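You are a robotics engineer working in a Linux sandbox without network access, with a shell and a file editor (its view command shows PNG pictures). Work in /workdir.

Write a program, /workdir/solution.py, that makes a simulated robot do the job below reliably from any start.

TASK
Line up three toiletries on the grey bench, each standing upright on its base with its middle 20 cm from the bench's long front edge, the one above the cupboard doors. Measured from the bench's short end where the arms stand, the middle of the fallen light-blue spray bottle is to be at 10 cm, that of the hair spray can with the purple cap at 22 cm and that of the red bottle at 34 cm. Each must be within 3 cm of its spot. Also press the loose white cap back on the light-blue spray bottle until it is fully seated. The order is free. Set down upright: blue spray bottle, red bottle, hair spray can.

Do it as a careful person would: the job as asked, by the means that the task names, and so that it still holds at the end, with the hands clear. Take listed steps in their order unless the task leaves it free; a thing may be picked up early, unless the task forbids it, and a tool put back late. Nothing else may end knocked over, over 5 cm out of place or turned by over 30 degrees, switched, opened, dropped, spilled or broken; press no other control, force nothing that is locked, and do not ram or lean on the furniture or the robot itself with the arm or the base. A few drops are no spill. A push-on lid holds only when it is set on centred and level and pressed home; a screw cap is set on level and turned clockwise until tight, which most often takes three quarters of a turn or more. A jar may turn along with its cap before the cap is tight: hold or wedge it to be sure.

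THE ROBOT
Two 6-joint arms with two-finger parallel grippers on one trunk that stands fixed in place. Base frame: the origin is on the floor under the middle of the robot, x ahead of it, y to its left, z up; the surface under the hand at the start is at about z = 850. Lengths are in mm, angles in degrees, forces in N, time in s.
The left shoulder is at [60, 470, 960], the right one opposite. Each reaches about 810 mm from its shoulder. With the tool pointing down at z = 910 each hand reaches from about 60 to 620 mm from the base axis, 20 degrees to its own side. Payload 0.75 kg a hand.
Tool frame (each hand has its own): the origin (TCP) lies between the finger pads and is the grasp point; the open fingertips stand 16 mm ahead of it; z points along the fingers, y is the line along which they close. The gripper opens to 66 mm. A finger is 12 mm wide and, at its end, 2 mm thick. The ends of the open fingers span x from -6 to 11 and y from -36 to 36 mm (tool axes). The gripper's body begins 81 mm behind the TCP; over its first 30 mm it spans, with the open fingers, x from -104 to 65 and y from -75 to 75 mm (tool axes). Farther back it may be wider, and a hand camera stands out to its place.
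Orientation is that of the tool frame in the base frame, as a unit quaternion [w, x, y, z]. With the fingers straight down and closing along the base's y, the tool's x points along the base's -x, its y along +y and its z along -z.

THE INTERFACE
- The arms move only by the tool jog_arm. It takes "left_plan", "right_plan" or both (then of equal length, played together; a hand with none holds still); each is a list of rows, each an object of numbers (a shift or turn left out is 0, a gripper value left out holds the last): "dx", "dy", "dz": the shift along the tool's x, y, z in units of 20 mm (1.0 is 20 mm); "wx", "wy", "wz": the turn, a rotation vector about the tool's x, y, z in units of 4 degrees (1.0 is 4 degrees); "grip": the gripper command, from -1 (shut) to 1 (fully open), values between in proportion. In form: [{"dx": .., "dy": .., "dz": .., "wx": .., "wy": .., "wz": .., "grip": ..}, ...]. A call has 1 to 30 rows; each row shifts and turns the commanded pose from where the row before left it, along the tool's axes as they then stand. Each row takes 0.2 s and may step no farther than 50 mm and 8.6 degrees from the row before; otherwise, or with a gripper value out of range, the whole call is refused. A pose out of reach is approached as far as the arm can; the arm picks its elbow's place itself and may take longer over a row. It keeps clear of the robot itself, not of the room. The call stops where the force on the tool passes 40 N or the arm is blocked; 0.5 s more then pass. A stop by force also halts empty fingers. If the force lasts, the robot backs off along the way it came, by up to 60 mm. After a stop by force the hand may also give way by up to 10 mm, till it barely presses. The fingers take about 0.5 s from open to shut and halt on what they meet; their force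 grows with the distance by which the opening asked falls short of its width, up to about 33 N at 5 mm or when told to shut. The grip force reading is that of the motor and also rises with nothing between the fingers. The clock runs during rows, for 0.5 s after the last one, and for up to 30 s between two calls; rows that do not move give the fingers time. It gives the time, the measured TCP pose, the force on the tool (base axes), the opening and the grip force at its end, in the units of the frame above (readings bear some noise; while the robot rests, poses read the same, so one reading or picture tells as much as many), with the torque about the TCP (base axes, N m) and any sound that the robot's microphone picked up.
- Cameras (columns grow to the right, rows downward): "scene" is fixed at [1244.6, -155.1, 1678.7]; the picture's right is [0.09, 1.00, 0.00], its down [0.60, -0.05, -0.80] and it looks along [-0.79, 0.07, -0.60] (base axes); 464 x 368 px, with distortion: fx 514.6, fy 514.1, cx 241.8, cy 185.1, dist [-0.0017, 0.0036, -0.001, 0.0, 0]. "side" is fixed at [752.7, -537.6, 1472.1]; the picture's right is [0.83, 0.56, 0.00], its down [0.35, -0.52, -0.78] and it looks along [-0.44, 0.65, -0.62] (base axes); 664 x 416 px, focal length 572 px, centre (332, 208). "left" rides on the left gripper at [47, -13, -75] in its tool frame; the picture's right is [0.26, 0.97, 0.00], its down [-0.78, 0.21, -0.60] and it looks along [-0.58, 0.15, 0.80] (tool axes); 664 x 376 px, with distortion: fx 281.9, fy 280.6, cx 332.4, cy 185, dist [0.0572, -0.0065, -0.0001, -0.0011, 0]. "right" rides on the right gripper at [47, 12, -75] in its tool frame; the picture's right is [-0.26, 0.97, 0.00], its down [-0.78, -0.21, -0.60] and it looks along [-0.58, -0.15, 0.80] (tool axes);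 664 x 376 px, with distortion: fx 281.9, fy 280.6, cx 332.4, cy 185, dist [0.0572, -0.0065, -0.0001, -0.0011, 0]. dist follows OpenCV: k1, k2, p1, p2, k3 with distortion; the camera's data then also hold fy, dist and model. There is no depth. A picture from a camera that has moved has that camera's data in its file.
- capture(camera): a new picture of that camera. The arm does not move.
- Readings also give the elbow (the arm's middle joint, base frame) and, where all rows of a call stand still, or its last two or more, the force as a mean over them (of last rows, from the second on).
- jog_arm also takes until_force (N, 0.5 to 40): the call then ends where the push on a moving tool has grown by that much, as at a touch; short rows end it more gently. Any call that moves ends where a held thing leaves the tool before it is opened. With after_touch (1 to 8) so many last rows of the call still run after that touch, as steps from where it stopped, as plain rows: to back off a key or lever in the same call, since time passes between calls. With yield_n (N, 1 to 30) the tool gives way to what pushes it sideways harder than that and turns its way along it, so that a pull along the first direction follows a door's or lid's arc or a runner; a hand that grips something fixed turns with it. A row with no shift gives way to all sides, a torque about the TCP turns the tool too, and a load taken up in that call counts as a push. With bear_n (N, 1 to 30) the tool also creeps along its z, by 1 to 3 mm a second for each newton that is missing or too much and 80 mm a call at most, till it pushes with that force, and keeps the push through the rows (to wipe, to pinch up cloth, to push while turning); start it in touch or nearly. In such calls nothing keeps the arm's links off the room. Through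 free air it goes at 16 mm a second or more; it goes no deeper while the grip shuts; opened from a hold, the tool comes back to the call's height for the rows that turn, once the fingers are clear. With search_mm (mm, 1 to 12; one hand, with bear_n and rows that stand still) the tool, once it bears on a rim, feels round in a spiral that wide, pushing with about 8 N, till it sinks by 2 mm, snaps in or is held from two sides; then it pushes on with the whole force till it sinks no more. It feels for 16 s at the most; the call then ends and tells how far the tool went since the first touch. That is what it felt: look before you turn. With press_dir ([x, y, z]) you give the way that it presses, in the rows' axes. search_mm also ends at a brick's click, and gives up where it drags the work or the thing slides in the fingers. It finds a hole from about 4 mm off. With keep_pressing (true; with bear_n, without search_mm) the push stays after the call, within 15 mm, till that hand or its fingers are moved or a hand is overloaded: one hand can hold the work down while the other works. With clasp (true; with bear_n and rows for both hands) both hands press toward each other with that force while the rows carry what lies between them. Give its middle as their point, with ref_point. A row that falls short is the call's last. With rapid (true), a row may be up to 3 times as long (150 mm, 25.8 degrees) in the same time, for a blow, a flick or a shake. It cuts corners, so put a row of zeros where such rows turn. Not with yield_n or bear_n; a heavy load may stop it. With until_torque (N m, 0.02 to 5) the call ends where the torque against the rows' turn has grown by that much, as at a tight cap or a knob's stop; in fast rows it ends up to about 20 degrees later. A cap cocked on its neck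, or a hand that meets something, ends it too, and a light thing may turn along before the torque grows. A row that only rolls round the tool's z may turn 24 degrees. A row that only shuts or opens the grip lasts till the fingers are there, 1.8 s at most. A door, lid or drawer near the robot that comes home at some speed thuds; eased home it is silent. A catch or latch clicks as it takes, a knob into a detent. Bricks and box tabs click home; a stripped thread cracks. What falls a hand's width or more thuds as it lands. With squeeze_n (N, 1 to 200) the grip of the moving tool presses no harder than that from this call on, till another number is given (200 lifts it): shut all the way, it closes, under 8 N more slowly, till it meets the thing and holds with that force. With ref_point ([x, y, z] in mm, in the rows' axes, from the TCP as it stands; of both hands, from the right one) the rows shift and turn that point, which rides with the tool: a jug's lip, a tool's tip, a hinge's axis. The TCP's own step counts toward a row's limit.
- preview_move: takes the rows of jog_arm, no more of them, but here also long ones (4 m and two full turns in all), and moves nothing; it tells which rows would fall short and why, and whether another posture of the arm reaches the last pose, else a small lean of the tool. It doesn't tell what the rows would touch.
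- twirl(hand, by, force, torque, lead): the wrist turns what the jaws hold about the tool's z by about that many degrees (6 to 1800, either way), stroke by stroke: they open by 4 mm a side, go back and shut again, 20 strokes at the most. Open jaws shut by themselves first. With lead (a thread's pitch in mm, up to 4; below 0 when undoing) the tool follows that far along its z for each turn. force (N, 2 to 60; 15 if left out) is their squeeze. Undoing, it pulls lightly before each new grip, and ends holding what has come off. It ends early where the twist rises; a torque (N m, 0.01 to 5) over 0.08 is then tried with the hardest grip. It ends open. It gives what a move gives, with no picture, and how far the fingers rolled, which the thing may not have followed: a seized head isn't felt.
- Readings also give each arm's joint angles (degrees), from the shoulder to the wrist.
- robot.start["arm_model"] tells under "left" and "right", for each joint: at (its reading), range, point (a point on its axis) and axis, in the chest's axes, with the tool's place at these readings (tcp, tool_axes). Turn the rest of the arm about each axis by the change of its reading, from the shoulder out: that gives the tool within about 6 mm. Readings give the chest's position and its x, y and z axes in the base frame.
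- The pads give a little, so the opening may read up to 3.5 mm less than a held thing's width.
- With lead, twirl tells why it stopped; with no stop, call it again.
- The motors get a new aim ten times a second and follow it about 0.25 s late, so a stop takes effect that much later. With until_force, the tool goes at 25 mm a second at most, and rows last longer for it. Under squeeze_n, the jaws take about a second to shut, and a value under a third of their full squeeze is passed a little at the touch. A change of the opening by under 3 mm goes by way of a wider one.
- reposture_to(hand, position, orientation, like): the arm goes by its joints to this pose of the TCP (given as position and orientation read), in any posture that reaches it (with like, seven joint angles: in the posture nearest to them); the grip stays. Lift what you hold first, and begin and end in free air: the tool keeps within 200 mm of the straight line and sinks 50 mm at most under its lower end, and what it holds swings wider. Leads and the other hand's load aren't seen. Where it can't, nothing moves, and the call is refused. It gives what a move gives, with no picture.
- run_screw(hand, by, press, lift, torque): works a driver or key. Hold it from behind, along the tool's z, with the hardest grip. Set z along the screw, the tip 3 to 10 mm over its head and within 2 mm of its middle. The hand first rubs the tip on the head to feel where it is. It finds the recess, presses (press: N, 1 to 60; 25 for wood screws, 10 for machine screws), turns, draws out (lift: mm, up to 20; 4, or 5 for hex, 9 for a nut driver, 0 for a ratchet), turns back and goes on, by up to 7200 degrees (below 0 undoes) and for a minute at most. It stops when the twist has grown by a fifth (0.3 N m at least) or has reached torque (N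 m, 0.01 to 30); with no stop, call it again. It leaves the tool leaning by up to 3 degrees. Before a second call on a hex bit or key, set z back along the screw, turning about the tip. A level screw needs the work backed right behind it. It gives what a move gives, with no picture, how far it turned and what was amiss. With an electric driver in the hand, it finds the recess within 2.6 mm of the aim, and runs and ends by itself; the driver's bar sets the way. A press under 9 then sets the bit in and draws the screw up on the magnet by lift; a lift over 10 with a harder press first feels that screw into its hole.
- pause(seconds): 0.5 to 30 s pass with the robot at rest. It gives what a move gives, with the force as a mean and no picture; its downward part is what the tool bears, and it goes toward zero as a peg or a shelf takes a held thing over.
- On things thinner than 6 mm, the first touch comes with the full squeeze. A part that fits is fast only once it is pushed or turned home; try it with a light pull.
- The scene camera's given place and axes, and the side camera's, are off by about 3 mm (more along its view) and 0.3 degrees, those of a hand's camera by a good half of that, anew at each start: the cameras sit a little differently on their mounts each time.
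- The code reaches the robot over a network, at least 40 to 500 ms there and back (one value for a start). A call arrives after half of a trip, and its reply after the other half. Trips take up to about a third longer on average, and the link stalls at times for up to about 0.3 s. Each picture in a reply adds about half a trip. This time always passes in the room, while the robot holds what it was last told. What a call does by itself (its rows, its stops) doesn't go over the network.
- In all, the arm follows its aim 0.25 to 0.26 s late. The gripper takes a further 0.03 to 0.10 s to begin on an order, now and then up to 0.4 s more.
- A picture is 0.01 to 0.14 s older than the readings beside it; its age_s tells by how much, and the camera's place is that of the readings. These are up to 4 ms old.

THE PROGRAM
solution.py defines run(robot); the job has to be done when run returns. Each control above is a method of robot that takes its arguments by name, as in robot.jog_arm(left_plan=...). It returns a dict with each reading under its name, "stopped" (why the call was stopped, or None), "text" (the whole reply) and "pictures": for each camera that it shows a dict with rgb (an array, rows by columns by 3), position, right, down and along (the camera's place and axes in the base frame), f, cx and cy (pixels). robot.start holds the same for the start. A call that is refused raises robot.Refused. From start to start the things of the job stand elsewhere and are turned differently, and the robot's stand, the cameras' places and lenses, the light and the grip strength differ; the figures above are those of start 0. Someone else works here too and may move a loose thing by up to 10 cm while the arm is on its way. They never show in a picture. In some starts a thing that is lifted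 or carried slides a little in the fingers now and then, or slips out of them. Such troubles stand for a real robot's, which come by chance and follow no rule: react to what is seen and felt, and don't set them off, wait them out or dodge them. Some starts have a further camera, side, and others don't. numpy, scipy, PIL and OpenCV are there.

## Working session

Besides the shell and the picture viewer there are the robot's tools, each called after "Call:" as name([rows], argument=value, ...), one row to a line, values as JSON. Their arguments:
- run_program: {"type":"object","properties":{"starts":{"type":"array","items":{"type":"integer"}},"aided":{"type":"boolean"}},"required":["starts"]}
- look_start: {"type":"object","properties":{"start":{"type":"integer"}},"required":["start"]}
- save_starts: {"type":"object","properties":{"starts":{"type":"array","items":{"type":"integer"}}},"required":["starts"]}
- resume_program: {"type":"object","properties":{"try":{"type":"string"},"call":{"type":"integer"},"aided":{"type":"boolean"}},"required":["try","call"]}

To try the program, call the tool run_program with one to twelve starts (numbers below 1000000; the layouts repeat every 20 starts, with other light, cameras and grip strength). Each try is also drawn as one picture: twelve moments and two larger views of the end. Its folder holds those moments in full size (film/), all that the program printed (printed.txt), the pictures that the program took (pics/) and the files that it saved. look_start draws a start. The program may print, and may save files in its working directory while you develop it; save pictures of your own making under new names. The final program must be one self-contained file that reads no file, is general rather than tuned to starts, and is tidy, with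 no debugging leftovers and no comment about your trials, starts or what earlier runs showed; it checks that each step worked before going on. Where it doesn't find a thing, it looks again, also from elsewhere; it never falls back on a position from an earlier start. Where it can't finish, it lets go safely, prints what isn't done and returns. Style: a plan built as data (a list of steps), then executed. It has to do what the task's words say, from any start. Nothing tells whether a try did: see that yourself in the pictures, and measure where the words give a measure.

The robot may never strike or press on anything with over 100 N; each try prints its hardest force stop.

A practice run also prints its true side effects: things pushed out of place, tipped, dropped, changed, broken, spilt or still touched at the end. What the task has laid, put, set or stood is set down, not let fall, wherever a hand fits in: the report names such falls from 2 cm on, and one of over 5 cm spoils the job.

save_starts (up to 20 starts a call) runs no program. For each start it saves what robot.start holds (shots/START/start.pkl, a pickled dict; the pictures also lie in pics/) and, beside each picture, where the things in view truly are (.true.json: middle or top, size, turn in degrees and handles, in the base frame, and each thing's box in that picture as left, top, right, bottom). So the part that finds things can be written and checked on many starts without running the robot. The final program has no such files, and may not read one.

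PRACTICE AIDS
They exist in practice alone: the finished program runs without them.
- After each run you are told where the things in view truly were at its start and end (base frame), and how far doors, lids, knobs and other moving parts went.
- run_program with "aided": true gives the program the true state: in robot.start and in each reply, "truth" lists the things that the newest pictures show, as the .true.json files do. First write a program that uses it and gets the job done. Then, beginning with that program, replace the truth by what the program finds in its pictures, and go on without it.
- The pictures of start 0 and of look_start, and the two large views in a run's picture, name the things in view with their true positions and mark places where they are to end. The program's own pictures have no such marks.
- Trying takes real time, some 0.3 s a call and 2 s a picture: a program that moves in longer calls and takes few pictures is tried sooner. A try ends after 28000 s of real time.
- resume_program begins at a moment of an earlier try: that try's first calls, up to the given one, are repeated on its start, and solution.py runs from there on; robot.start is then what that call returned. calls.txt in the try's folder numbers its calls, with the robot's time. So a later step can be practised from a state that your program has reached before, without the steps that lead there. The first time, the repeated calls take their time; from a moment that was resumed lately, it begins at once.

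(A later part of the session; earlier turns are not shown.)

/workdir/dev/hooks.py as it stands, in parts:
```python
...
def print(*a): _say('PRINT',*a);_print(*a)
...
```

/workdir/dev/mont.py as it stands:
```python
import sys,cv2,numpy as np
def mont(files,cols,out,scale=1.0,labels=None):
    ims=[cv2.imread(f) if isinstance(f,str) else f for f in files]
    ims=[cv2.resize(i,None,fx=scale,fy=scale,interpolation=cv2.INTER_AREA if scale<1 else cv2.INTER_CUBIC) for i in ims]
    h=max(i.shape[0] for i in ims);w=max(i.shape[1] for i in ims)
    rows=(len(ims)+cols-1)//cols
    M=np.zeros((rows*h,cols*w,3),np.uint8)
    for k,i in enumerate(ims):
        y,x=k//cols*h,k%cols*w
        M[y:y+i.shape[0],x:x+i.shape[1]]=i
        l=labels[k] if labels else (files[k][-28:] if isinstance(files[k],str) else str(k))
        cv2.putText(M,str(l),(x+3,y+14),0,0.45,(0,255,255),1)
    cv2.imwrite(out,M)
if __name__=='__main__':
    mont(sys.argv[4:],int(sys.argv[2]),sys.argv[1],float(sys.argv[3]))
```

```bash
cd /workdir && cat dev/p3_vision.py
```

```text
# ---------------------------------------------------------------- pictures

class View:
    """One picture, its camera, and the parts of the robot that may hide things in it."""

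    def __init__(self, picture, robot_parts, tool=None):
        self.rgb = np.asarray(picture["rgb"], np.float32)[..., :3] / 255
        self.focal = np.array([picture["f"], picture.get("fy", picture["f"])])
        self.centre = np.array([picture["cx"], picture["cy"]])
        self.distortion = np.array(picture.get("dist", np.zeros(5)), float)
        axes = np.column_stack([picture["right"], picture["down"], picture["along"]])
        self.given = make_pose(Rotation.from_matrix(axes).as_matrix(), picture["position"])
        self.expected = self.given.copy()
        self.pose = self.given.copy()
        self.robot_parts = robot_parts
        self.read_tool = tool
        self.doubt = np.array([0.3] * 3 + [3.5] * 3 if tool is None else [3.5] * 3 + [7.0] * 3)
        self.tolerance = 1.2 if tool is None else 2.0
        self.colours = self.sort_colours()

    def sort_colours(self):
        hue, saturation, value = cv2.split(cv2.cvtColor(cv2.GaussianBlur(self.rgb, (0, 0), 0.7), cv2.COLOR_RGB2HSV))

        def tint(middle, width, least, darkest):
            return (ramp(np.abs(wrap(hue - middle)), width + 8, width) * ramp(saturation, least, least + 0.13)
                    * ramp(value, darkest, 1.6 * darkest))

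        white = ramp(saturation, 0.36, 0.24) * ramp(value, 0.12, 0.22)
        purple = tint(276, 16, 0.24, 0.07)
        red = tint(6, 12, 0.5, 0.09)
        return {"red": red, "purple": purple, "blue": tint(201, 9, 0.24, 0.22), "white": white,
                "bright": white * value, "print": np.maximum(white, purple),
                "gloss": np.maximum(red, ramp(value, 0.55, 0.7))}

    @property
    def eye(self):
        return self.pose[:3, 3]

    @property
    def tool(self):
        """Where the hand that carries this camera truly is, as far as the fit tells."""
        return self.pose @ inverse(self.given) @ self.read_tool

    def project(self, points):
        """Pixels of the points; those behind the camera land far outside."""
        local = (points - self.eye) @ self.pose[:3, :3]
        depth = np.maximum(local[..., 2], 1e-3)
        x, y = np.clip(local[..., 0] / depth, -2, 2), np.clip(local[..., 1] / depth, -2, 2)
        k1, k2, p1, p2, k3 = self.distortion
        r2 = x * x + y * y
        radial = 1 + r2 * (k1 + r2 * (k2 + r2 * k3))
        bent = np.stack([x * radial + 2 * p1 * x * y + p2 * (r2 + 2 * x * x),
                         y * radial + p1 * (r2 + 2 * y * y) + 2 * p2 * x * y], axis=-1)
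        return np.where(local[..., 2:] > 10.0, bent * self.focal + self.centre, -1e4)

    def frames(self, pixels, border=2.0):
        height, width = self.rgb.shape[:2]
        return np.all((pixels > border) & (pixels < (width - 1 - border, height - 1 - border)), axis=-1)

    @staticmethod
    def sample(image, pixels):
        flat = pixels.reshape(-1, 2).astype(np.float32)
        rows = np.resize(flat, (len(flat) // 1024 + 1, 1024, 2))
        values = cv2.remap(image, rows, None, cv2.INTER_LINEAR, borderMode=cv2.BORDER_REPLICATE)
        return values.reshape((-1,) + image.shape[2:])[:len(flat)].reshape(pixels.shape[:-1] + image.shape[2:])

    def shows(self, points, things=(), skin=0.0):
        """Which points lie in the picture with neither the robot nor one of the things in front."""
        clear = self.frames(self.project(points))
        points = points + skin * unit(self.eye - points)
        for_robot = apply(self.given @ inverse(self.pose), points)
        for pose, hull in self.robot_parts:
            local = inverse(pose)
            margin = 1.5 if self.read_tool is not None and gap(pose, self.read_tool)[0] < 40 else 6.0
            clear &= ~hull.hides(apply(local, self.given[:3, 3]), apply(local, for_robot), margin)
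        for thing in things:
            clear &= ~thing.hides(self.eye, points, 1.0)
        return clear


PALE = ("white", "print", "gloss")
Outline = namedtuple("Outline", "points pixels normals lengths colours")


def visible_outline(view, thing, others):
    """Points on the thing's outline in the view, each with its outward direction in the picture."""
    starts, ends, inner, colours = thing.shape.outline(apply(inverse(thing.pose), view.eye))
    points = apply(thing.pose, (starts + ends) / 2)
    pixels = view.project(points)
    along = view.project(apply(thing.pose, ends)) - view.project(apply(thing.pose, starts))
    lengths = np.linalg.norm(along, axis=1)
    normals = unit(along[:, ::-1] * (1, -1))
    normals *= np.sign(np.sum(normals * (pixels - view.project(apply(thing.pose, inner))), axis=1))[:, None]
    keep = (colours != "none") & (lengths > 0.3) & (lengths < 200) & view.shows(points, others)
    keep &= ~thing.hides(view.eye, points, -0.8)
    return Outline(points[keep], pixels[keep], normals[keep], lengths[keep], colours[keep])


def edge_strength(view, outline, pixels):
    """How much the picture at the pixels (outline points first) looks like that part of the outline."""
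    normals = outline.normals.reshape((-1,) + (1,) * (pixels.ndim - 2) + (2,))
    along = normals[..., ::-1] * (1, -1)
    inner, outer = (sum(view.sample(view.rgb, pixels + side * normals + t * along) for t in (-1.2, 0, 1.2)) / 3
                    for side in (-1.0, 1.0))
    change = np.linalg.norm(inner - outer, axis=-1) / (0.1 + (inner + outer).mean(axis=-1) / 2)
    fitting = np.zeros(change.shape)
    for colour in set(outline.colours):
        mine = outline.colours == colour
        inside, outside = (view.sample(view.colours[colour], (pixels + side * normals)[mine]) for side in (-2.2, 2.2))
        if colour == "bright":
            fitting[mine] = ramp(inside - outside, 0.0, 0.08) * ramp(inside, 0.25, 0.4)
        elif colour in PALE:
            fitting[mine] = 0.6 * inside
        else:
            fitting[mine] = np.clip(1.5 * (inside - outside), 0.0, 1.0)
    return change, fitting * view.frames(pixels)


def find_edges(view, outline, reach):
    """For each outline point the offset (px) to the likeliest edge, and the trust in it."""
    step = 0.5 if reach < 6 else 1.0
    offsets = np.arange(-reach - step, reach + 1.5 * step, step)
    change, fitting = edge_strength(view, outline, outline.pixels[:, None] + offsets[:, None] * outline.normals[:, None])
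    before, here, after = change[:, :-2], change[:, 1:-1], change[:, 2:]
    trust = ramp(here, 0.04, 0.25) * fitting[:, 1:-1] * ((here >= before) & (here > after))
    best = np.argmax(trust * (1 + here) * np.exp(-(offsets[1:-1] / reach) ** 2), axis=1)
    at = np.arange(len(best)), best
    fine = 0.5 * (before[at] - after[at]) / np.minimum(before[at] - 2 * here[at] + after[at], -1e-6)
    return offsets[1:-1][best] + step * np.clip(fine, -0.5, 0.5), trust[at]


def support(view, thing, others):
    """The share of the visible outline that lies on an edge, and that outline's length in pixels."""
    outline = visible_outline(view, thing, others)
    if len(outline.points) < 6:
        return 0.0, 0.0
    offsets, trust = find_edges(view, outline, 3.0)
    weights = outline.lengths * np.where(np.isin(outline.colours, PALE), 0.4, 1.0)
    hits = ramp(trust, 0.05, 0.4) * np.exp(-(offsets / view.tolerance) ** 2)
    return float(hits @ weights / weights.sum()), float(outline.lengths.sum())


def overall_support(views, thing, others):
    shares, lengths = np.array([support(view, thing, others) for view in views]).T
    weights = np.minimum(lengths, 150.0)
    return float(shares @ weights / max(weights.sum(), 40.0))


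RESTING_DOUBT = np.array([0.02, 0.02, 40.0, 30.0, 30.0, 0.5])
LOOSE_DOUBT = np.array([8.0, 8.0, 8.0, 12.0, 12.0, 12.0])


def fit(views, things, others=(), reaches=(8, 6, 4, 3, 2.5), doubts=None, cameras=True):
    """Move the things, and the cameras within their doubt, until the outlines lie on the edges."""
    bodies = list(things) + list(views)
    pivots = [np.array([0, 0, t.shape.height / 2]) for t in things] + [np.zeros(3)] * len(views)
    priors = [t.pose.copy() for t in things] + [v.expected if cameras else v.pose.copy() for v in views]
    doubts = list(doubts or [RESTING_DOUBT if t.resting else LOOSE_DOUBT for t in things])
    doubts += [v.doubt if cameras else np.full(6, 1e-3) for v in views]
    stiffness = np.concatenate(doubts) ** -2.0
    for reach in reaches:
        centres = [apply(body.pose, pivot) for body, pivot in zip(bodies, pivots)]
        rows, offsets, weights = [], [], []
        for v, view in enumerate(views, len(things)):
            for t, thing in enumerate(things):
                outline = visible_outline(view, thing, [o for o in (*things, *others) if o is not thing])
                if len(outline.points) < 6:
                    continue
                offset, trust = find_edges(view, outline, reach)
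                slope = np.sum((view.project(outline.points[:, None] + 0.1 * np.eye(3)) - outline.pixels[:, None])
                               * outline.normals[:, None], axis=-1) / 0.1
                row = np.zeros((len(slope), 6 * len(bodies)))
                for index, sign in ((t, 1), (v, -1)):
                    lever = np.radians(np.cross(outline.points - centres[index], slope))
                    row[:, 6 * index:6 * index + 6] = sign * np.hstack([lever, slope])
                rows.append(row)
                offsets.append(offset)
                weights.append(trust * outline.lengths * min(0.25, 80.0 / outline.lengths.sum()))
        if not rows:
            return
        rows, offsets, weights = np.vstack(rows), np.concatenate(offsets), np.concatenate(weights)
        drift = np.concatenate([np.r_[rotation_vector(body.pose[:3, :3] @ prior[:3, :3].T), centre - apply(prior, pivot)]
                                for body, prior, pivot, centre in zip(bodies, priors, pivots, centres)])
        step = np.zeros(len(drift))
        for scale in (reach, reach / 2, reach / 3, reach / 4, reach / 4):
            robust = weights / (1 + ((offsets - rows @ step) / scale) ** 2) ** 2 / max(1.0, reach / 4) ** 2
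            step = np.linalg.solve(rows.T @ (robust[:, None] * rows) + np.diag(stiffness),
                                   rows.T @ (robust * offsets) - stiffness * drift)
        for body, centre, change in zip(bodies, centres, step.reshape(-1, 6)):
            body.pose = shifted(turned(body.pose, rotation(change[:3]), centre), change[3:])


def picture_shifts(view, things, others, span, count=1):
    """The best shifts (px) of the things' outlines over the picture, each with its score."""
    stride = max(1.5, span / 18.0)
    line = np.arange(-span, span + 0.1, stride)
    shifts = np.stack(np.meshgrid(line, line), axis=-1)
    scores = np.zeros(shifts.shape[:2])
    for thing in things:
        outline = visible_outline(view, thing, [o for o in (*things, *others) if o is not thing])
        if len(outline.points) < 6:
            continue
        outline = Outline(*(field[::math.ceil(len(outline.points) / 70)] for field in outline))
        change, fitting = edge_strength(view, outline, outline.pixels[:, None, None] + shifts)
        scores += np.tensordot(np.minimum(outline.lengths, 8.0), ramp(change, 0.04, 0.25) * fitting, 1)
    scores = cv2.GaussianBlur(scores, (0, 0), 0.9) * np.exp(-0.4 * np.sum(shifts ** 2, axis=-1) / span ** 2)
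    peaks = scores >= cv2.dilate(scores, np.ones((5, 5)))
    return shifts[peaks][np.argsort(-scores[peaks])[:count]]


def swing_camera(view, shift):
    """Turn the camera so that what it sees moves by the shift (px)."""
    turn = turn_between(unit(np.r_[shift / view.focal, 1.0]), UP)
    view.pose = view.pose @ make_pose(turn, np.zeros(3))


# ---------------------------------------------------------------- finding things

SEARCH_X, SEARCH_Y = (200.0, 800.0), (-400.0, 220.0)


def colour_scores(view, thing, origins, axes):
    """For each pose (base point and axis): the thing's colour on its band, less that beside it."""
    low, high = thing.band
    image = view.colours[thing.colour]
    on_axis = origins[:, None] + np.linspace(low, high, 6 if high > low else 1)[:, None] * axes[:, None]
    rays = unit(on_axis[:, :1] - view.eye)
    across = unit(np.cross(rays, axes[:, None]))
    if high > low:
        inner = np.concatenate([on_axis + s * 0.6 * thing.shape.thin * across for s in (-1, 0, 1)], axis=1)
        beyond = origins[:, None] + np.array([[-28.0], [thing.shape.height + 28.0]]) * axes[:, None]
        outer = np.concatenate([on_axis + s * (thing.shape.radius + 9) * across for s in (-1, 1)] + [beyond] * 2, axis=1)
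    else:
        ahead = np.cross(axes[:, None], across)
        around = np.radians(np.arange(0, 360, 40))[:, None]
        ring = np.cos(around) * across + np.sin(around) * ahead
        inner, outer = on_axis + 0.65 * thing.shape.radius * ring, on_axis + 1.45 * thing.shape.radius * ring
    inside, outside = (view.sample(image, view.project(points)) for points in (inner, outer))
    if high > low:
        scores = inside.mean(axis=1) - 0.7 * outside.mean(axis=1)
    else:
        scores = 3.0 * (inside.min(axis=1) - np.sort(outside, axis=1)[:, -3:].mean(axis=1))
    return scores * view.frames(view.project(on_axis.mean(axis=1)))


def candidate_poses(views, thing, count):
    """The likeliest ways for the thing to stand or lie on the bench, from its colour alone."""
    found = []
    for yaws, stride in (([None], 4.0), (np.arange(0, 360, 15), 8.0)):
        x, y = (v.ravel() for v in np.meshgrid(np.arange(*SEARCH_X, stride), np.arange(*SEARCH_Y, stride)))
        scores = []
        for yaw in yaws:
            base = thing.standing(0, 0) if yaw is None else thing.lying(0, 0, yaw)
            origins = np.column_stack([x, y, np.zeros(len(x))]) + base[:3, 3]
            total = np.zeros(len(x))
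            for view in views:
                spot = view.project(origins + np.mean(thing.band) * base[:3, 2])
                near = view.sample(cv2.dilate(view.colours[thing.colour], np.ones((5, 5))), spot) > 0.3
                if near.any():
                    axes = np.tile(base[:3, 2], (near.sum(), 1))
                    total[near] += np.maximum(colour_scores(view, thing, origins[near], axes), 0.0)
            scores.append(total)
        scores = np.array(scores)
        for _ in range(count):
            turn, place = np.unravel_index(np.argmax(scores), scores.shape)
            if scores[turn, place] < 0.15:
                break
            if yaws[0] is None:
                poses = [thing.standing(x[place], y[place], yaw) for yaw in ([0] if thing.shape.round else range(0, 180, 30))]
            else:
                poses = [thing.lying(x[place], y[place], yaws[turn] + flip) for flip in (0, 180)]
            found += [(scores[turn, place], pose) for pose in poses]
            scores[:, np.hypot(x - x[place], y - y[place]) < 30] = 0.0
    best = max((score for score, _ in found), default=0.0)
    return [pose for score, pose in found if score > (0.25 if thing.colour == "bright" else 0.6) * best]


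def wrong_end(views, thing, others):
    """For the spray bottle: toward 1 where the white neck shows beyond its base, 0 where at its top."""
    if thing.colour != "blue":
        return 0.0
    contrast = []
    for heights in ((150, 158, 174), (-12, -20, -34)):
        neck = np.array([thing.at(height) for height in heights])
        found = []
        for view in views:
            across = 24.0 * unit(np.cross(neck - view.eye, thing.axis))
            middle, left, right = (view.sample(view.colours["bright"], view.project(neck + s * across))
                                   for s in (0, 1, -1))
            found += list((middle - np.maximum(left, right))[view.shows(neck, [thing, *others], skin=14.0)])
        contrast.append(np.mean(found) if found else 0.05)
    return float(ramp(contrast[0] - contrast[1], 0.15, -0.15))


def search(views, thing, others):
    """Look for a thing all over the bench. Gives its pose and the support for it."""
    best = None, 0.0
    before = [view.pose.copy() for view in views]
    believed = [thing.pose] if thing.pose is not None and thing.resting else []
    for pose in believed + candidate_poses(views, thing, 4 if thing.colour == "bright" else 2):
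        trial = thing.copy_at(pose)
        trial.resting = True
        fit(views, [trial], others, reaches=(7, 5, 4, 3, 2.5, 2.5))
        quality = overall_support(views, trial, others) - (0.0 if trial.upright else 0.04)
        quality -= 0.25 * wrong_end(views, trial, others)
        free = all(other.distance(np.array([trial.middle]))[0] > trial.shape.thin / 2 for other in others)
        if free and quality > best[1]:
            best = trial.pose, quality
        for view, camera in zip(views, before):
            view.pose = camera.copy()
    return best


def follow_in_hand_view(view, things, others=()):
    """Settle a hand camera's true pose on things whose places are about known; the first one counts most."""
    poses = [thing.pose.copy() for thing in things]
    doubts = [np.array([0.02, 0.02, 0.1 if t.shape.round and t.upright else 4.0, 2.5, 2.5, 0.5]) for t in things]
    view.pose = view.expected.copy()
    span = 12.0 + 10.0 * view.doubt[0]
    starts = list(picture_shifts(view, things[:1], [*things[1:], *others], span, 2)) + [np.zeros(2)]
    if len(things) > 1:
        starts += list(picture_shifts(view, things, others, span))
    best = -1.0, view.expected.copy(), poses
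    for shift in starts:
        view.pose = view.expected.copy()
        swing_camera(view, shift)
        for thing, pose in zip(things, poses):
            thing.pose = pose.copy()
        fit([view], things, others, reaches=(14, 10, 8, 6, 4, 3, 2.5), doubts=doubts)
        found = [support(view, t, [o for o in (*things, *others) if o is not t]) for t in things]
        score = sum(share * min(length, 250.0) * (1.0 if i else 3.0) for i, (share, length) in enumerate(found))
        if score > best[0]:
            best = score, view.pose.copy(), [thing.pose.copy() for thing in things]
    view.pose = best[1]
    for thing, pose in zip(things, best[2]):
        thing.pose = pose


def follow_held(views, thing, others, doubt, span):
    """Refine the pose of a held thing, with the cameras taken as they stand."""
    start, best = thing.pose.copy(), (-1.0, thing.pose.copy())
    starts = [np.zeros(3)]
    for view in views:
        scale = np.linalg.norm(thing.middle - view.eye) / view.focal[0]
        starts += [view.pose[:3, :2] @ shift * scale for shift in picture_shifts(view, [thing], others, span / scale)]
    for shift in starts:
        thing.pose = shifted(start, shift)
        near = views[0].read_tool is not None
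        fit(views, [thing], others, reaches=(16, 12, 9, 6, 4, 3, 3) if near else (6, 5, 4, 3, 2.5),
            doubts=[doubt], cameras=False)
        quality = overall_support(views, thing, others)
        if quality > best[0]:
            best = quality, thing.pose.copy()
    thing.pose = best[1]
    return best[0]


# ---------------------------------------------------------------- the bench

def tints(colours):
    return colours / (colours.sum(axis=-1, keepdims=True) + 0.02)


def first_edge(view, things, origin, outward, along, stretch):
    """Going outward from origin past all the things, the first long straight edge: (distance, slant)."""
    outermost = max((end - origin) @ outward for t in things for end in (t.at(0.0), t.at(t.shape.height)))
    lengthwise, across = np.arange(*stretch, 5.0), outermost + np.arange(-24.0, 300.0, 1.0)
    points = origin + lengthwise[:, None, None] * along + across[:, None] * outward
    colours = cv2.blur(view.sample(view.rgb, view.project(points)), (3, 1))
    shown = view.shows(points[:, ::6].reshape(-1, 3), things).reshape(len(lengthwise), -1)
    shown = cv2.erode(np.repeat(shown, 6, axis=1).astype(np.uint8), np.ones((1, 13))) > 0
    if shown[:, :30].sum() < 100:
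        return None
    grey = np.median(tints(colours[:, :30][shown[:, :30]]), axis=0)
    inner, outer = np.roll(colours, 3, axis=1), np.roll(colours, -3, axis=1)
    shown &= np.linalg.norm(tints(np.roll(colours, 10, axis=1)) - grey, axis=-1) < 0.06
    change = np.where(shown, np.linalg.norm(inner - outer, axis=-1) / (inner.mean(axis=-1) + 0.05), np.nan)
    slants, lows, means = np.arange(-5.0, 5.1, 0.5), [], []
    for slant in slants:
        offsets = np.round(lengthwise * math.tan(math.radians(slant))).astype(int)
        lined = np.sort([np.roll(row, -offset) for row, offset in zip(change, offsets)], axis=0)
        counts = np.isfinite(lined).sum(axis=0)
        lows.append(np.where(counts >= 20, lined[(0.3 * counts).astype(int), np.arange(len(across))], 0.0))
        means.append(np.nansum(np.sqrt(lined), axis=0) / np.maximum(counts, 20) / (1 + (slant / 12.0) ** 2))
    strong = np.flatnonzero(np.max(lows, axis=0)[30:-30] > 0.14) + 30
    if not len(strong):
        return None
    nearby = np.array(means)[:, strong[0]:strong[0] + 12]
    turn, step = np.unravel_index(np.argmax(nearby), nearby.shape)
    return across[strong[0] + step], slants[turn]


class Bench:
    """The bench top: its front corner at the arms' end, and the other things that lie on it."""

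    WORK_DEPTH = 470.0
    CELL = 4.0
    CLUTTER_HEIGHT = 35.0

    def __init__(self, corner, yaw):
        self.pose = make_pose(about_z(yaw) @ np.diag([1.0, -1.0, 1.0]), (*corner, BENCH_Z))
        self.clutter_distance = np.full((1, 1), 1e3)

    def spot(self, from_end, from_front):
        return apply(self.pose, (from_end, from_front, 0.0))

    def measure(self, points):
        """Distances from the short end and from the front edge, and the height above the top."""
        return apply(inverse(self.pose), points)

    def find_clutter(self, views, things):
        """Mark the coloured patches in the working strip that belong to none of the known things."""
        ends, fronts = np.meshgrid(np.arange(0, 640, self.CELL), np.arange(0, self.WORK_DEPTH, self.CELL), indexing="ij")
        points = apply(self.pose, np.stack([ends, fronts, np.full(ends.shape, 15.0)], axis=-1)).reshape(-1, 3)
        seen, plain = np.zeros(len(points), bool), np.zeros(len(points), bool)
        for view in views:
            shown = view.shows(points, things)
            if shown.sum() < 500:
                continue
            tint = tints(view.sample(cv2.GaussianBlur(view.rgb, (0, 0), 1.0), view.project(points)))
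            seen |= shown
            plain |= shown & (np.linalg.norm(tint - np.median(tint[shown], axis=0), axis=1) < 0.06)
        taken = seen & ~plain & (fronts.ravel() > 25) & (ends.ravel() > 20)
        for thing in things:
            taken &= thing.distance(points) > 6.0
        taken = cv2.morphologyEx(taken.reshape(ends.shape).astype(np.uint8), cv2.MORPH_OPEN, np.ones((4, 4)))
        self.clutter_distance = np.minimum(cv2.distanceTransform(1 - taken, cv2.DIST_L2, 5), 250.0) * self.CELL

    def distance(self, points):
        """How far the points keep from the clutter and from the back of the bench, where tall things stand."""
        end, front, height = self.measure(points).T
        rows, columns = self.clutter_distance.shape
        beside = self.clutter_distance[np.clip(end / self.CELL, 0, rows - 1).astype(int),
                                       np.clip(front / self.CELL, 0, columns - 1).astype(int)]
        clutter = np.hypot(beside, np.maximum(height - self.CLUTTER_HEIGHT, 0.0)) + 4.0
        back = np.maximum(np.maximum(self.WORK_DEPTH + 20.0 - front, -20.0 - end), height - 280.0)
        return np.minimum(clutter, back)


def agreed_edge(edges):
    """The middle one of the views' findings (the inner one of two), with the slant of those near it."""
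    edges = np.array(sorted(edge for edge in edges if edge)).reshape(-1, 2)
    if not len(edges):
        return None
    return np.median(edges[np.abs(edges[:, 0] - edges[(len(edges) - 1) // 2, 0]) < 8], axis=0)


def find_bench(views, things):
    """The bench from its front edge and its short end, or None if they don't show."""
    origin = np.append(np.mean([thing.middle[:2] for thing in things], axis=0), BENCH_Z)
    x, y = np.eye(3)[:2]
    front = agreed_edge(first_edge(view, things, origin, y, x, (-80, 320)) for view in views)
    if front is None:
        return None
    end = agreed_edge(first_edge(view, things, origin, -x, y, (front[0] - 380, front[0] - 10)) for view in views)
    if end is None:
        return None
    yaw = (front[1] + end[1]) / 2
    return Bench((origin + about_z(yaw) @ (-end[0], front[0], 0.0))[:2], yaw)
```

```bash
cd /workdir && ls runs runs/005_start1 && cut -c1-190 runs/005_start1/log.txt | grep -v "^ *slide" | head -120
```

```text
runs:
002_start0
003_start0
004_start0
005_start1
005_start13
005_start5
005_start6

runs/005_start1:
calls.txt
film
film.png
log.txt
pics
printed.txt
rec.pkl
solution.py
  glance 0 | red [-8.4 2.3 -0.5] yaw-37 | can [-0.5 1.8 0. ] | spray [-21.1 2.1 0.6] ax[57. -0. -0.]/[57. 0. 0.] t90 | cap [-2.1 1.6 0.5] 
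    travel 3 +1 miss [0.1 -0.8 -0. -0.1 -1.2 3.6] 0.0s q [44. -36. 114. -2. 73. 2.]
    travel 4 +1 miss [-0.7 -0.7 -0. -0.3 2.5 4.6] 0.0s q [49. -31. 111. -1. 71. 1.]
  find_things 8 | red [2.5 1.5 -0.6] yaw-1 | can [1.9 3. 0.4] | spray [1.5 2.9 0.8] ax[57. -0. 0.]/[57. 0. 0.] t90 | cap [2. 3.3 0.1] 
    errs {'right': array([-0.1, -0.4, 3. , -0.5, 4.2, 4.1]), 'left': array([-2.5, 0.3, 0.5, -5.8, -1.3, 7.4])} bench (array([272.1, 83.7]), -0.2)
> pick ('red', array([611.2, -117.8, 850. ]), None) call 8
    travel 9 +1 miss [-0. -0.4 0.3 1. -0.3 2.1] 0.3s q [34. 34. 70. 54. 45. -73.]
  check_undisturbed 9 
  sight 11 | red [2.3 2.2 -0.6] yaw-1 err [0.1 -2. 1.7 3.8 -1.6 5.2] 
  sight 13 | red [2.2 1.2 -0.5] yaw1 err [0.2 -1.9 1.6 3.8 -1.1 4.8] 
  sight 15 | red [3.3 1.9 -0.6] yaw-1 err [0.2 -2.7 1.9 2.6 -1.5 5.8] 
  call 18 jog {} pos [526.6 33.1 951.7] F [-14. -9.7 -0.2] open 34.3 32.5 
  sight_held 19 | red [2.9 1.9 0.1] ax[6. 8. 56.]/[1. -1. 57.] t1 yaw4 err [0.2 -2.7 1.9 2.6 -1.5 5.8] inhand [94.4 4.6 48.5] ax [-51. -4.1 -25.7]
  transfer right cost 8.1 pitch 35 h 105
> set_down ('red', array([611.2, -117.8, 850. ]), None) call 20
    travel 21 +1 miss [-0.3 0.5 -0.2 0.2 1. -7. ] 0.2s q [45. 40. 65. 117. -48. -102.]
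  sight_held 21 | red [7.2 2. 7.5] ax[0. 0. 57.]/[-4. 5. 57.] t7 yaw5 err [0.2 -2.7 1.9 2.6 -1.5 5.8] inhand [94.4 4.6 48.5] ax [-51. -4.1 -25.7]
  locate_held 22 | red [1.4 2.1 1.1] ax[-3. 5. 57.]/[-4. 5. 57.] t7 yaw-4 err [-4.8 -6.2 2.1 -4.9 0.7 -1.1] inhand [94.4 4.6 48.5] ax [-51. -4.1 -25.7]
  sight_held 26 | red [-3.8 3.2 0.3] ax[-2. 1. 57.]/[-1. 0. 57.] t1 yaw-0 err [-4.8 -6.2 2.1 -4.9 0.7 -1.1] inhand [94.4 4.2 46.7] ax [-49.9 -2.8 -27.9]
  locate_held 27 | red [0.6 2.1 -0.4] ax[-1. -0. 57.]/[-1. 0. 57.] t1 yaw-3 err [-3.3 -5.2 2.1 1. -1.1 -0.8] inhand [94.4 4.2 46.7] ax [-49.9 -2.8 -27.9]
  call 32 jog {'bear_n': 3.0} pos [617.4 -115.4 957.7] F [2.9 2.6 5.8] open 34.3 32.7 
  call 35 rep {} pos [617.1 -114.9 951.6] F [0.9 1.1 4.3] open 66.0 0.0 
> check_stands ('red', array([611.2, -117.8, 850. ]), None) call 36
    travel 37 +1 miss [0. 0. -0.2 0.4 0.4 0.1] 0.3s q [40. -34. 113. 5. 75. 1.]
  find_things 41 | red [1.7 2.8 -0.3] yaw0 | can [1.7 3. 0.3] | spray [1.4 3.1 0.8] ax[57. 0. 0.]/[57. 0. 0.] t90 | cap [1.9 3.2 -0.2] 
    errs {'right': array([0.4, -1. , 3.4, -0.3, 3.4, 1.7]), 'left': array([-2.5, 0.4, 0.5, -5.9, -1.3, 7.4])} bench (array([272.1, 83.7]), -0.2)
> pick ('cap', array([490.6, -257.3, 850. ]), None) call 41
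    travel 42 +1 miss [-0.4 0.1 -0. 0.8 -1.2 -4.3] 0.1s q [47. 27. 76. -12. 91. 139.]
  check_undisturbed 42 
  sight 44 | cap [1.7 3.5 -0.2] err [2. 2.4 3.9 -1.9 2.7 -0.7] 
  sight 47 | cap [1.7 3.5 -0.1] err [1.9 2.6 3.9 -2. 2.6 -1. ] 
  sight 49 | cap [1.8 3.1 -0.1] err [2.1 2.4 3.8 -2.1 3. -2. ] 
  call 51 jog {} pos [384.3 -200.6 879.3] F [-0.5 0.4 4.3] open 31.4 32.7 
  sight_held 52 | cap [2.4 4.6 0. ] ax[2. 2. 57.]/None t2 err [2.1 2.4 3.8 -2.1 3. -2. ] inhand [8.9 1. 23.4] ax [-17.2 1.7 -54.6]
  transfer right cost 2.0 pitch 72 h 33
> set_down ('cap', array([490.6, -257.3, 850. ]), None) call 53
    travel 54 +1 miss [-0.4 0.5 0.1 -1.2 -0.3 -7.3] 0.1s q [33. 23. 91. -22. 58. 77.]
  sight_held 54 | cap [-1.6 5.3 -0.1] ax[1. 0. 57.]/None t1 err [2.1 2.4 3.8 -2.1 3. -2. ] inhand [8.9 1.4 25.8] ax [-17.5 1.6 -54.5]
  call 57 jog {'bear_n': 3.0} pos [491.7 -262.2 879.9] F [2.5 1.1 9.4] open 31.4 33.0 
  call 60 rep {} pos [491. -262.8 873.7] F [0.6 0.3 4.1] open 65.3 0.0 
> check_stands ('cap', array([490.6, -257.3, 850. ]), None) call 61
    travel 62 +1 miss [-0.2 0.2 0.1 0.2 0.8 -1.3] 0.2s q [48. -35. 114. -8. 74. 10.]
  find_things 66 | red [2. 2.9 -0.4] yaw0 | can [1.9 2.9 0.3] | spray [1.4 3.2 1.1] ax[57. 0. 0.]/[57. 0. 0.] t90 | cap [1.7 3.3 0.1] 
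    errs {'right': array([-0. , -0.2, 3.2, 0.1, 4. , 0.6]), 'left': array([-2.6, 0.4, 0.6, -5.9, -1.3, 7.4])} bench (array([272.1, 83.7]), -0.2)
> pick ('spray', array([371.2, -116.8, 850. ]), None) call 66
    travel 67 +1 miss [-0.4 0.7 -0.3 -0.6 -1. -5.8] 0.1s q [43. 34. 64. 0. 83. 46.]
  check_undisturbed 67 
  sight 69 RET False | spray [72.4 53.2 1.1] ax[57. 0. 0.]/[7. 57. 0.] t90 err [-0. -0.2 3.2 0.1 4. 0.6] 
  transfer right cost 0.9 pitch -0 h 94
PRINT Setback: the blue spray bottle isn't where it was
> recover call 70
  glance 72 | red [1.6 2.6 -0.5] yaw1 | can [1.4 3.2 0. ] | spray [-2.9 2.3 0.6] ax[11. 56. 0.]/[7. 57. 0.] t90 | cap [1.8 3.2 0.1] 
    travel 75 +1 miss [-0.2 0. -0.2 0.8 -0.4 -1. ] 0.1s q [45. -36. 115. -3. 74. 6.]
  find_things 79 | red [2. 3. -0.4] yaw0 | can [2.1 2.7 0.4] | spray [1.9 3. 0.3] ax[7. 57. 0.]/[7. 57. 0.] t90 | cap [1.5 3.1 -0.1] 
    errs {'right': array([-0. , -0.4, 3.3, 0.6, 4.1, 0.6]), 'left': array([-2.5, 0.4, 0.6, -5.9, -1.3, 7.4])} bench (array([272.1, 83.7]), -0.2)
> pick ('can', array([491.2, -117.3, 850. ]), None) call 79
    travel 80 +1 miss [-0.4 0.3 -0.4 -0.1 0.3 -4.4] 0.2s q [82. 25. 86. -57. 76. 106.]
  check_undisturbed 80 
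  sight 82 | can [0.6 4.4 0.4] err [-2.1 2.4 1.3 2.1 0.3 0.1] 
  sight 84 | can [0.1 4.6 0.3] err [-2.3 2.4 1.2 2. 0.4 0. ] 
  sight 89 RET False | can [0.1 4.6 0.3] err [-2.3 2.4 1.2 2. 0.4 0. ] 
  call 91 jog {} pos [336. -28.7 950.8] F [2.7 6.8 -0.6] open 46.9 32.5 
  sight_held 92 | can [1.2 5.3 -1.1] ax[2. 2. 57.]/[1. 1. 57.] t1 err [-2.3 2.4 1.2 2. 0.4 0. ] inhand [84.1 1.2 57.2] ax [-47.8 1.1 -31.6]
  transfer right cost 0.0 pitch 35 h 100
> set_down ('can', array([491.2, -117.3, 850. ]), None) call 93
    travel 94 +1 miss [-1.1 1.1 -0. 0.3 -0.4 -13.3] 0.2s q [57. 37. 70. -59. 78. 106.]
  sight_held 94 | can [1.8 5.7 0.6] ax[0. 1. 57.]/[0. 0. 57.] t1 err [-2.3 2.4 1.2 2. 0.4 0. ] inhand [84.4 1.3 57. ] ax [-47.5 0.4 -32. ]
  locate_held 95 | can [1.9 2.9 0.9] ax[1. 0. 57.]/[0. 0. 57.] t1 err [-1.9 2.7 1.2 2.3 -3.5 0.4] inhand [84.4 1.3 57. ] ax [-47.5 0.4 -32. ]
  call 103 jog {'bear_n': 3.0} pos [489.2 -112.1 959.2] F [1.8 2.7 5. ] open 46.9 33.1 
  call 106 rep {} pos [489.5 -112.6 953.8] F [-0.7 -0.3 3.8] open 66.0 0.1 
> check_stands ('can', array([491.2, -117.3, 850. ]), None) call 107
    travel 108 +1 miss [-0.2 -0.2 -0. -0.1 -0.4 -0.2] 0.3s q [47. -38. 117. -4. 70. 7.]
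  find_things 112 | red [1.3 3.2 -0.4] yaw-1 | can [1.7 2.4 0.3] | spray [2. 2.9 0.4] ax[7. 57. -0.]/[7. 57. 0.] t90 | cap [1.3 3.1 0. ] 
    errs {'right': array([-0. , -0. , 3.3, 2. , 3.3, 3.1]), 'left': array([-2.5, 0.4, 0.5, -5.9, -1.3, 7.3])} bench (array([272.1, 83.7]), -0.2)
> pick ('spray', array([371.2, -116.8, 850. ]), None) call 112
    travel 113 +1 miss [-0.4 0.5 -0.3 0.1 -2.4 -3.8] 0.1s q [47. 17. 92. 0. 72. -33.]
  check_undisturbed 113 
  sight 115 | spray [2.1 2.6 0.4] ax[7. 57. -0.]/[7. 57. 0.] t90 err [1.7 0.2 3.5 0.9 7.5 -2.1] 
  sight 117 | spray [2.1 2.7 0.4] ax[7. 57. -0.]/[7. 57. 0.] t90 err [1.6 0.2 3.5 0.9 7.5 -1.8] 
  sight 121 | spray [1.7 2.3 0.3] ax[7. 57. -0.]/[7. 57. 0.] t90 err [1.4 0.1 3.5 1.3 7.5 -1.6] 
  call 123 jog {} pos [352.4 -161.9 873. ] F [7.7 9.1 -0.5] open 42.9 32.8 
  sight_held 124 | spray [0.8 3.5 -0.5] ax[7. 57. -0.]/[7. 57. -1.] t90 err [1.4 0.1 3.5 1.3 7.5 -1.6] inhand [94.1 1.6 -0.4] ax [-57.3 0.3 -0.4]
  transfer right cost 0.3 pitch -0 h 94
> set_down ('spray', array([371.2, -116.8, 850. ]), None) call 125
    travel 126 +2 miss [-0.7 0.5 0.2 -1.2 -0.4 -5.5] 0.3s q [53. 12. 139. 13. -59. -7.]
  sight_held 127 | spray [-7.1 11.7 -6.5] ax[1. 1. 57.]/[-1. 4. 57.] t4 err [1.4 0.1 3.5 1.3 7.5 -1.6] inhand [94.1 1.6 -0.4] ax [-57.3 0.3 -0.4]
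  locate_held 128 | spray [-2.2 3.4 -1.9] ax[1. 3. 57.]/[-1. 4. 57.] t4 err [-1.3 0.9 3.5 6.3 -0.2 2. ] inhand [94.1 1.6 -0.4] ax [-57.3 0.3 -0.4]
  sight_held 135 | spray [-2.8 3.6 -2.8] ax[0. 0. 57.]/[-3. 1. 57.] t3 err [-1.3 0.9 3.5 6.3 -0.2 2. ] inhand [94.1 1.6 -0.4] ax [-57.3 0.3 -0.4]
  locate_held 136 | spray [2. 3.6 1.4] ax[-0. 1. 57.]/[-2. 1. 57.] t3 err [-2. 0.7 3.5 11.1 -0.1 6.3] inhand [94.1 1.6 -0.4] ax [-57.3 0.3 -0.4]
  call 143 jog {'bear_n': 3.0} pos [362.3 -117.4 940.8] F [-6.1 -6.8 10.5] open 42.9 32.8 
  call 146 rep {} pos [362.3 -116.7 938. ] F [0.2 0.1 4.9] open 66.0 0.0 
> check_stands ('spray', array([371.2, -116.8, 850. ]), None) call 147
    travel 148 +1 miss [-0.4 0. -0.5 0.6 -1.9 -1.7] 0.3s q [48. -38. 118. -4. 71. 11.]
  find_things 152 | red [1.4 3.3 -0.5] yaw-1 | can [1.6 2.3 0.2] | spray [1.7 3.5 -0.2] | cap [1.7 3.3 0.2] 
    errs {'right': array([-0.3, 0.3, 3.5, 4.2, 3.7, 4.2]), 'left': array([-2.5, 0.3, 0.5, -5.9, -1.3, 7.2])} bench (array([272.1, 83.7]), -0.2)
> pick ('cap', None, None) call 152
    travel 153 +1 miss [-0.4 0.4 0. 0. -1.6 -4.7] 0.1s q [33. 16. 94. -16. 60. 59.]
  check_undisturbed 153 
  sight 155 | cap [1.9 3.5 0.2] err [0.4 1.1 2.7 1.1 1.9 -0.6] 
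  sight 157 | cap [2.1 3.5 0.3] err [0.5 1. 2.7 1.1 1.9 -0.8] 
  sight 162 | cap [1.3 4.2 0.3] err [0.7 1.1 2.7 1.4 1.7 -1.8] 
  call 164 jog {} pos [492.8 -261.6 883.7] F [0.9 0.8 -1.3] open 32.0 32.9 
  sight_held 165 | cap [1.5 3.9 -0.7] ax[1. 2. 57.]/None t2 err [0.7 1.1 2.7 1.4 1.7 -1.8] inhand [10.2 1.3 28.9] ax [-17.5 1.8 -54.5]
  transfer right cost 0.2 pitch 72 h 33
> press_on ('cap', None, None) call 166
    travel 167 +1 miss [-0.6 0.4 -0.2 -0.5 0.1 -5.3] 0.2s q [54. 15. 69. -15. 86. 57.]
  check_undisturbed 167 
  sight_held 170 | cap [2.5 4.8 -2.1] ax[1. -0. 57.]/None t1 err [0.7 1.1 2.7 1.4 1.7 -1.8] inhand [10.3 2. 29.5] ax [-18.3 0.9 -54.3]
  sight 170 | spray [1.7 3.9 -0.2] err [0.5 1.5 3.4 1.9 0.8 -0.1] inhand [10.3 2. 29.5] ax [-18.3 0.9 -54.3]
  sight_cap_and_bottle 169 | spray [1.7 3.9 -0.2] | cap [2.9 3.9 -0.5] ax[2. -0. 57.]/None t1 err [0.5 1.5 3.4 1.9 0.8 -0.1] inhand [10.3 2. 29.5] ax [-18.3 0.9 -54.3]
  sight_held 174 | cap [2.8 3.5 -0.8] ax[0. 0. 57.]/None t1 err [0.5 1.5 3.4 1.9 0.8 -0.1] inhand [9.9 1.6 29.2] ax [-18.2 1. -54.3]
  sight 174 | spray [1.9 4.1 -0.2] err [0.4 1.5 3.4 1.9 0.6 -0.3] inhand [9.9 1.6 29.2] ax [-18.2 1. -54.3]
  sight_cap_and_bottle 173 | spray [1.9 4.1 -0.2] | cap [2.7 3.4 -1. ] ax[0. 0. 57.]/None t1 err [0.4 1.5 3.4 1.9 0.6 -0.3] inhand [9.9 1.6 29.2] ax [-18.2 1. -54.3]
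  sight_held 179 | cap [3.1 3.1 -0.5] ax[0. 0. 57.]/None t1 err [0.4 1.5 3.4 1.9 0.6 -0.3] inhand [9.8 1.7 29. ] ax [-18.2 0.9 -54.3]
  sight 179 | spray [1.1 3.9 -0.2] err [0.4 1.6 3.3 2. 0.7 -0.7] inhand [9.8 1.7 29. ] ax [-18.2 0.9 -54.3]
  sight_cap_and_bottle 178 | spray [1.1 3.9 -0.2] | cap [3.2 3.1 -0.9] ax[0. 0. 57.]/None t1 err [0.4 1.6 3.3 2. 0.7 -0.7] inhand [9.8 1.7 29. ] ax [-18.2 0.9 -54.3]
  sight_held 184 | cap [3. 3.4 -1.4] ax[0. 0. 57.]/None t1 err [0.4 1.6 3.3 2. 0.7 -0.7] inhand [10.1 1.5 29.2] ax [-18.2 0.9 -54.3]
  sight 184 | spray [1. 3.7 -0.2] err [0.4 1.5 3.4 2. 0.7 -0.6] inhand [10.1 1.5 29.2] ax [-18.2 0.9 -54.3]
  sight_cap_and_bottle 183 | spray [1. 3.7 -0.2] | cap [3.1 3.5 -1.3] ax[-0. 0. 57.]/None t1 err [0.4 1.5 3.4 2. 0.7 -0.6] inhand [10.1 1.5 29.2] ax [-18.2 0.9 -54.3]
  call 185 jog {'bear_n': 4.0} pos [374.2 -115.1 1024.3] F [9.5 14.2 8. ] open 32.0 32.7 
```

```bash
cd /workdir && cat runs/005_start1/printed.txt | tail -20 | cut -c1-400; sed -n 60,72p runs/005_start1/calls.txt | cut -c1-200; ls runs/005_start1/pics | sed -n 1,200p | tr '\n' ' ' | cut -c1-1500
```

```text
Setback: the blue spray bottle isn't where it was
60 109.0 s reposture_to
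61 111.2 s jog_arm
62 115.5 s jog_arm
63 115.9 s capture
64 116.4 s capture
65 117.0 s capture
66 117.5 s capture
67 126.8 s jog_arm
68 127.1 s capture
69 127.7 s capture
70 128.8 s capture
71 130.5 s jog_arm
72 132.3 s jog_arm
000_left.json 000_left.png 000_right.json 000_right.png 000_scene.json 000_scene.png 000_side.json 000_side.png 001_scene.json 001_scene.png 002_side.json 002_side.png 006_scene.json 006_scene.png 007_side.json 007_side.png 008_right.json 008_right.png 009_left.json 009_left.png 012_scene.json 012_scene.png 013_side.json 013_side.png 014_right.json 014_right.png 016_right.json 016_right.png 019_right.json 019_right.png 024_right.json 024_right.png 027_right.json 027_right.png 028_scene.json 028_scene.png 029_side.json 029_side.png 030_left.json 030_left.png 032_right.json 032_right.png 033_scene.json 033_scene.png 034_side.json 034_side.png 035_left.json 035_left.png 046_scene.json 046_scene.png 047_side.json 047_side.png 048_right.json 048_right.png 049_left.json 049_left.png 052_scene.json 052_scene.png 053_side.json 053_side.png 054_right.json 054_right.png 057_right.json 057_right.png 060_right.json 060_right.png 063_right.json 063_right.png 066_right.json 066_right.png 076_scene.json 076_scene.png 077_side.json 077_side.png 078_right.json 078_right.png 079_left.json 079_left.png 082_scene.json 082_scene.png 083_side.json 083_side.png 084_right.json 084_right.png 087_scene.json 087_scene.png 088_side.json 088_side.png 090_scene.json 090_scene.png 091_side.json 091_side.png 092_right.json 092_right.png 093_left.json 093_left.png 096_scene.json 096_scene.png 097_side.json 097_side.png 098_right.json 098_right.png 100_right.json 100_right.png 106_right.json 106_right.png 109
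```

```bash
cd /workdir && python3 dev/mont.py /tmp/m.png 3 0.8 runs/005_start1/pics/077_side.png runs/005_start1/pics/083_side.png runs/005_start1/pics/091_side.png runs/005_start1/pics/076_scene.png runs/005_start1/pics/082_scene.png runs/005_start1/pics/084_right.png
```

```text
(no output)
```

View /tmp/m.png

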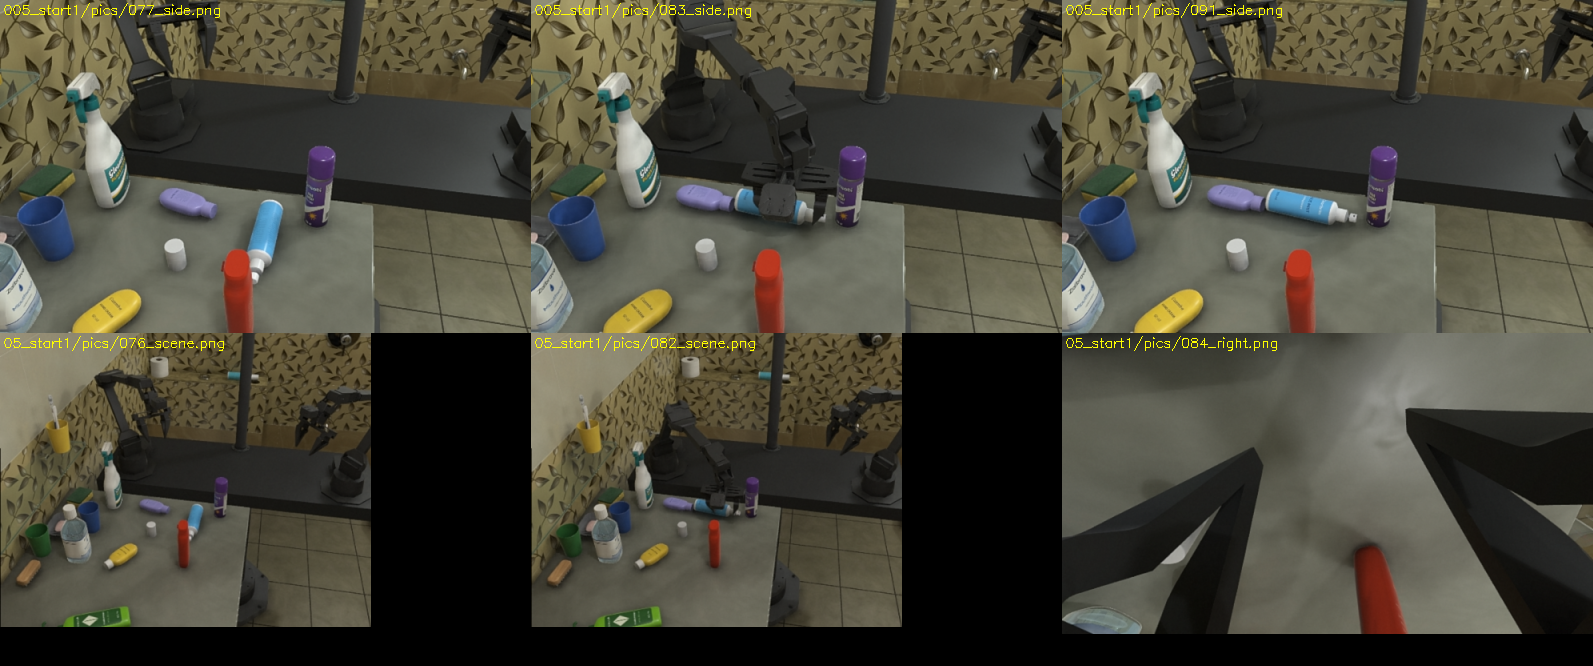

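```bash
cd /workdir && grep -n "has been moved\|isn't" runs/004_start0/log.txt | head; grep -n "spray" runs/004_start0/log.txt | cut -c1-260 | sed -n 1,14p; python3 - <<'E'
import pickle,numpy as np
R=pickle.load(open('runs/005_start1/rec.pkl','rb'))
n,kw,r=R['log'][66]
print(n,len(kw.get('right_plan',[])));print(r['text'][:900])
for i in (65,67,68,69):
    n,kw,r=R['log'][i]
    T=r['truth']; T=T.get('things') if isinstance(T,dict) else T
    print(i+1,n,kw,[(t['name'],t['centre'],t['yaw'],t['tilt']) for t in T if 'mist bottle' in t['name'] or 'gel' in t['name']])
E
```

```text
42:PRINT Setback: the blue spray bottle has been moved
286:PRINT Setback: the hair spray can isn't where it was
3:  find_things call 6 4.4s  | spray [0.  0.3 0.9] ax[57.  0.  0.]/[57.  0.  0.] t90 | can [0.5 1.2 0.2] | red [ 0.1  0.7 -0.4] yaw-2 | cap [0.4 0.9 0.1]  
7:  check_undisturbed call 7 0.1s  | spray [0.  0.3 0.9] ax[57.  0.  0.]/[57.  0.  0.] t90 | can [0.5 1.2 0.2] | red [ 0.1  0.7 -0.4] yaw-2 | cap [0.4 0.9 0.1]  
35:  find_things call 44 4.3s  | spray [-0.5  0.3  1. ] ax[57. -0.  0.]/[57.  0.  0.] t90 | can [-0.2  1.4  0.1] | red [-0.3  0.8 -0.4] yaw-0 | cap [-0.1  1.2 -0.2]  
37:> pick ('spray', array([ 369.1, -121.4,  850. ]), None) call 44
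40:  check_undisturbed call 45 0.5s  | spray [0.  0.7 0.6] ax[ 54. -19.   0.]/[ 54. -18.   0.] t90 | can [-0.2  1.4  0.1] | red [-2.3  0.8 -0.4] yaw1 | cap [-0.1  1.2 -0.2]  
42:PRINT Setback: the blue spray bottle has been moved
49:  find_things call 54 4.0s  | spray [0.3 0.5 0.9] ax[ 54. -19.   0.]/None t90 | can [-0.4  1.4 -0.1] | red [-0.4  1.2 -0.2] yaw1 | cap [-0.3  1.1 -0.5]  
54:  check_undisturbed call 55 0.1s  | spray [0.3 0.5 0.9] ax[ 54. -19.   0.]/[ 54. -18.   0.] t90 | can [-0.4  1.4 -0.1] | red [-0.4  1.2 -0.2] yaw1 | cap [-0.3  1.1 -0.5]  
98:  find_things call 96 4.5s  | spray [0.5 0.4 0.9] ax[ 54. -19.   0.]/None t90 | can [-0.3  1.5 -0.1] | red [-0.5  1.3 -0.2] yaw1 | cap [0.2 0.9 0.2]  
100:> pick ('spray', array([ 369.1, -121.4,  850. ]), None) call 96
104:  check_undisturbed call 98 0.1s  | spray [0.5 0.4 0.9] ax[ 54. -19.   0.]/[ 54. -18.   0.] t90 | can [-0.3  1.5 -0.1] | red [-0.5  1.3 -0.2] yaw1 | cap [0.2 0.9 0.2]  
105:  sight call 100 0.6s  | spray [-1.8 -0.4  0.9] ax[ 54. -19.   0.]/[ 54. -18.   0.] t90 err [ 0.4 -0.3 -0.   0.  -2.2  0.5] 
111:  sight call 105 0.5s  | spray [-2.4 -0.5  0.8] ax[ 54. -19.  -0.]/[ 54. -18.   0.] t90 err [ 0.7 -0.3 -0.  -0.5 -2.3  0.9] 
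116:  sight call 109 0.5s  | spray [-1.9 -0.9  0.7] ax[ 54. -19.  -0.]/[ 54. -18.   0.] t90 err [ 1.  -0.5  0.  -1.7 -1.1  2.5] 
jog_arm 15
clock: 126.8
left_position: [249.2, 254.6, 1126.7]
left_orientation: [0.234, 0.394, 0.883, -0.102]
left_force: [0.5, 0.5, -0.9]
left_moment: [-0.04, 0.0, 0.02]
left_opening: 66.0
left_grip_force: 0.1
left_joint angles: [49.3, -31.7, 0.0, 111.4, -0.9, 70.8, 1.2]
left_elbow: [-9.9, 551.0, 1247.2]
right_position: [434.7, -121.8, 934.8]
right_orientation: [-0.008, 0.03, 1.0, -0.003]
right_force: [-15.8, -14.1, -4.0]
right_moment: [0.27, -0.34, 0.01]
right_opening: 65.3
right_grip_force: 0.1
right_joint angles: [42.7, 34.0, 0.0, 63.9, 0.4, 83.0, 46.0]
right_elbow: [219.9, -323.1, 1175.1]
right joints allow a turn about the tool's z of: [120.0, -220.0]
chest position: [-0.1, 0.3, 959.9]
chest axes: [[1.0, 0.0, 0.0], [0.0, 1.0, 0.0], [0.0, 0.0, 1.0]]
66 capture {'camera': 'left'} [('face mist bottle', [421.0, -120.0, 872.0], 90.0, 90), ('hair gel bottle', [349.0, -294.0, 864.0], 166.0, 89)]
68 capture {'camera': 'scene'} [('face mist bottle', [350.0, -170.0, 872.0], -7.0, 90), ('hair gel bottle', [341.0, -325.0, 864.0], 172.0, 89)]
69 capture {'camera': 'side'} [('face mist bottle', [350.0, -170.0, 872.0], -7.0, 90), ('hair gel bottle', [341.0, -325.0, 864.0], 172.0, 89)]
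70 capture {'camera': 'right'} [('face mist bottle', [350.0, -170.0, 872.0], -7.0, 90), ('hair gel bottle', [341.0, -325.0, 864.0], 172.0, 89)]
```

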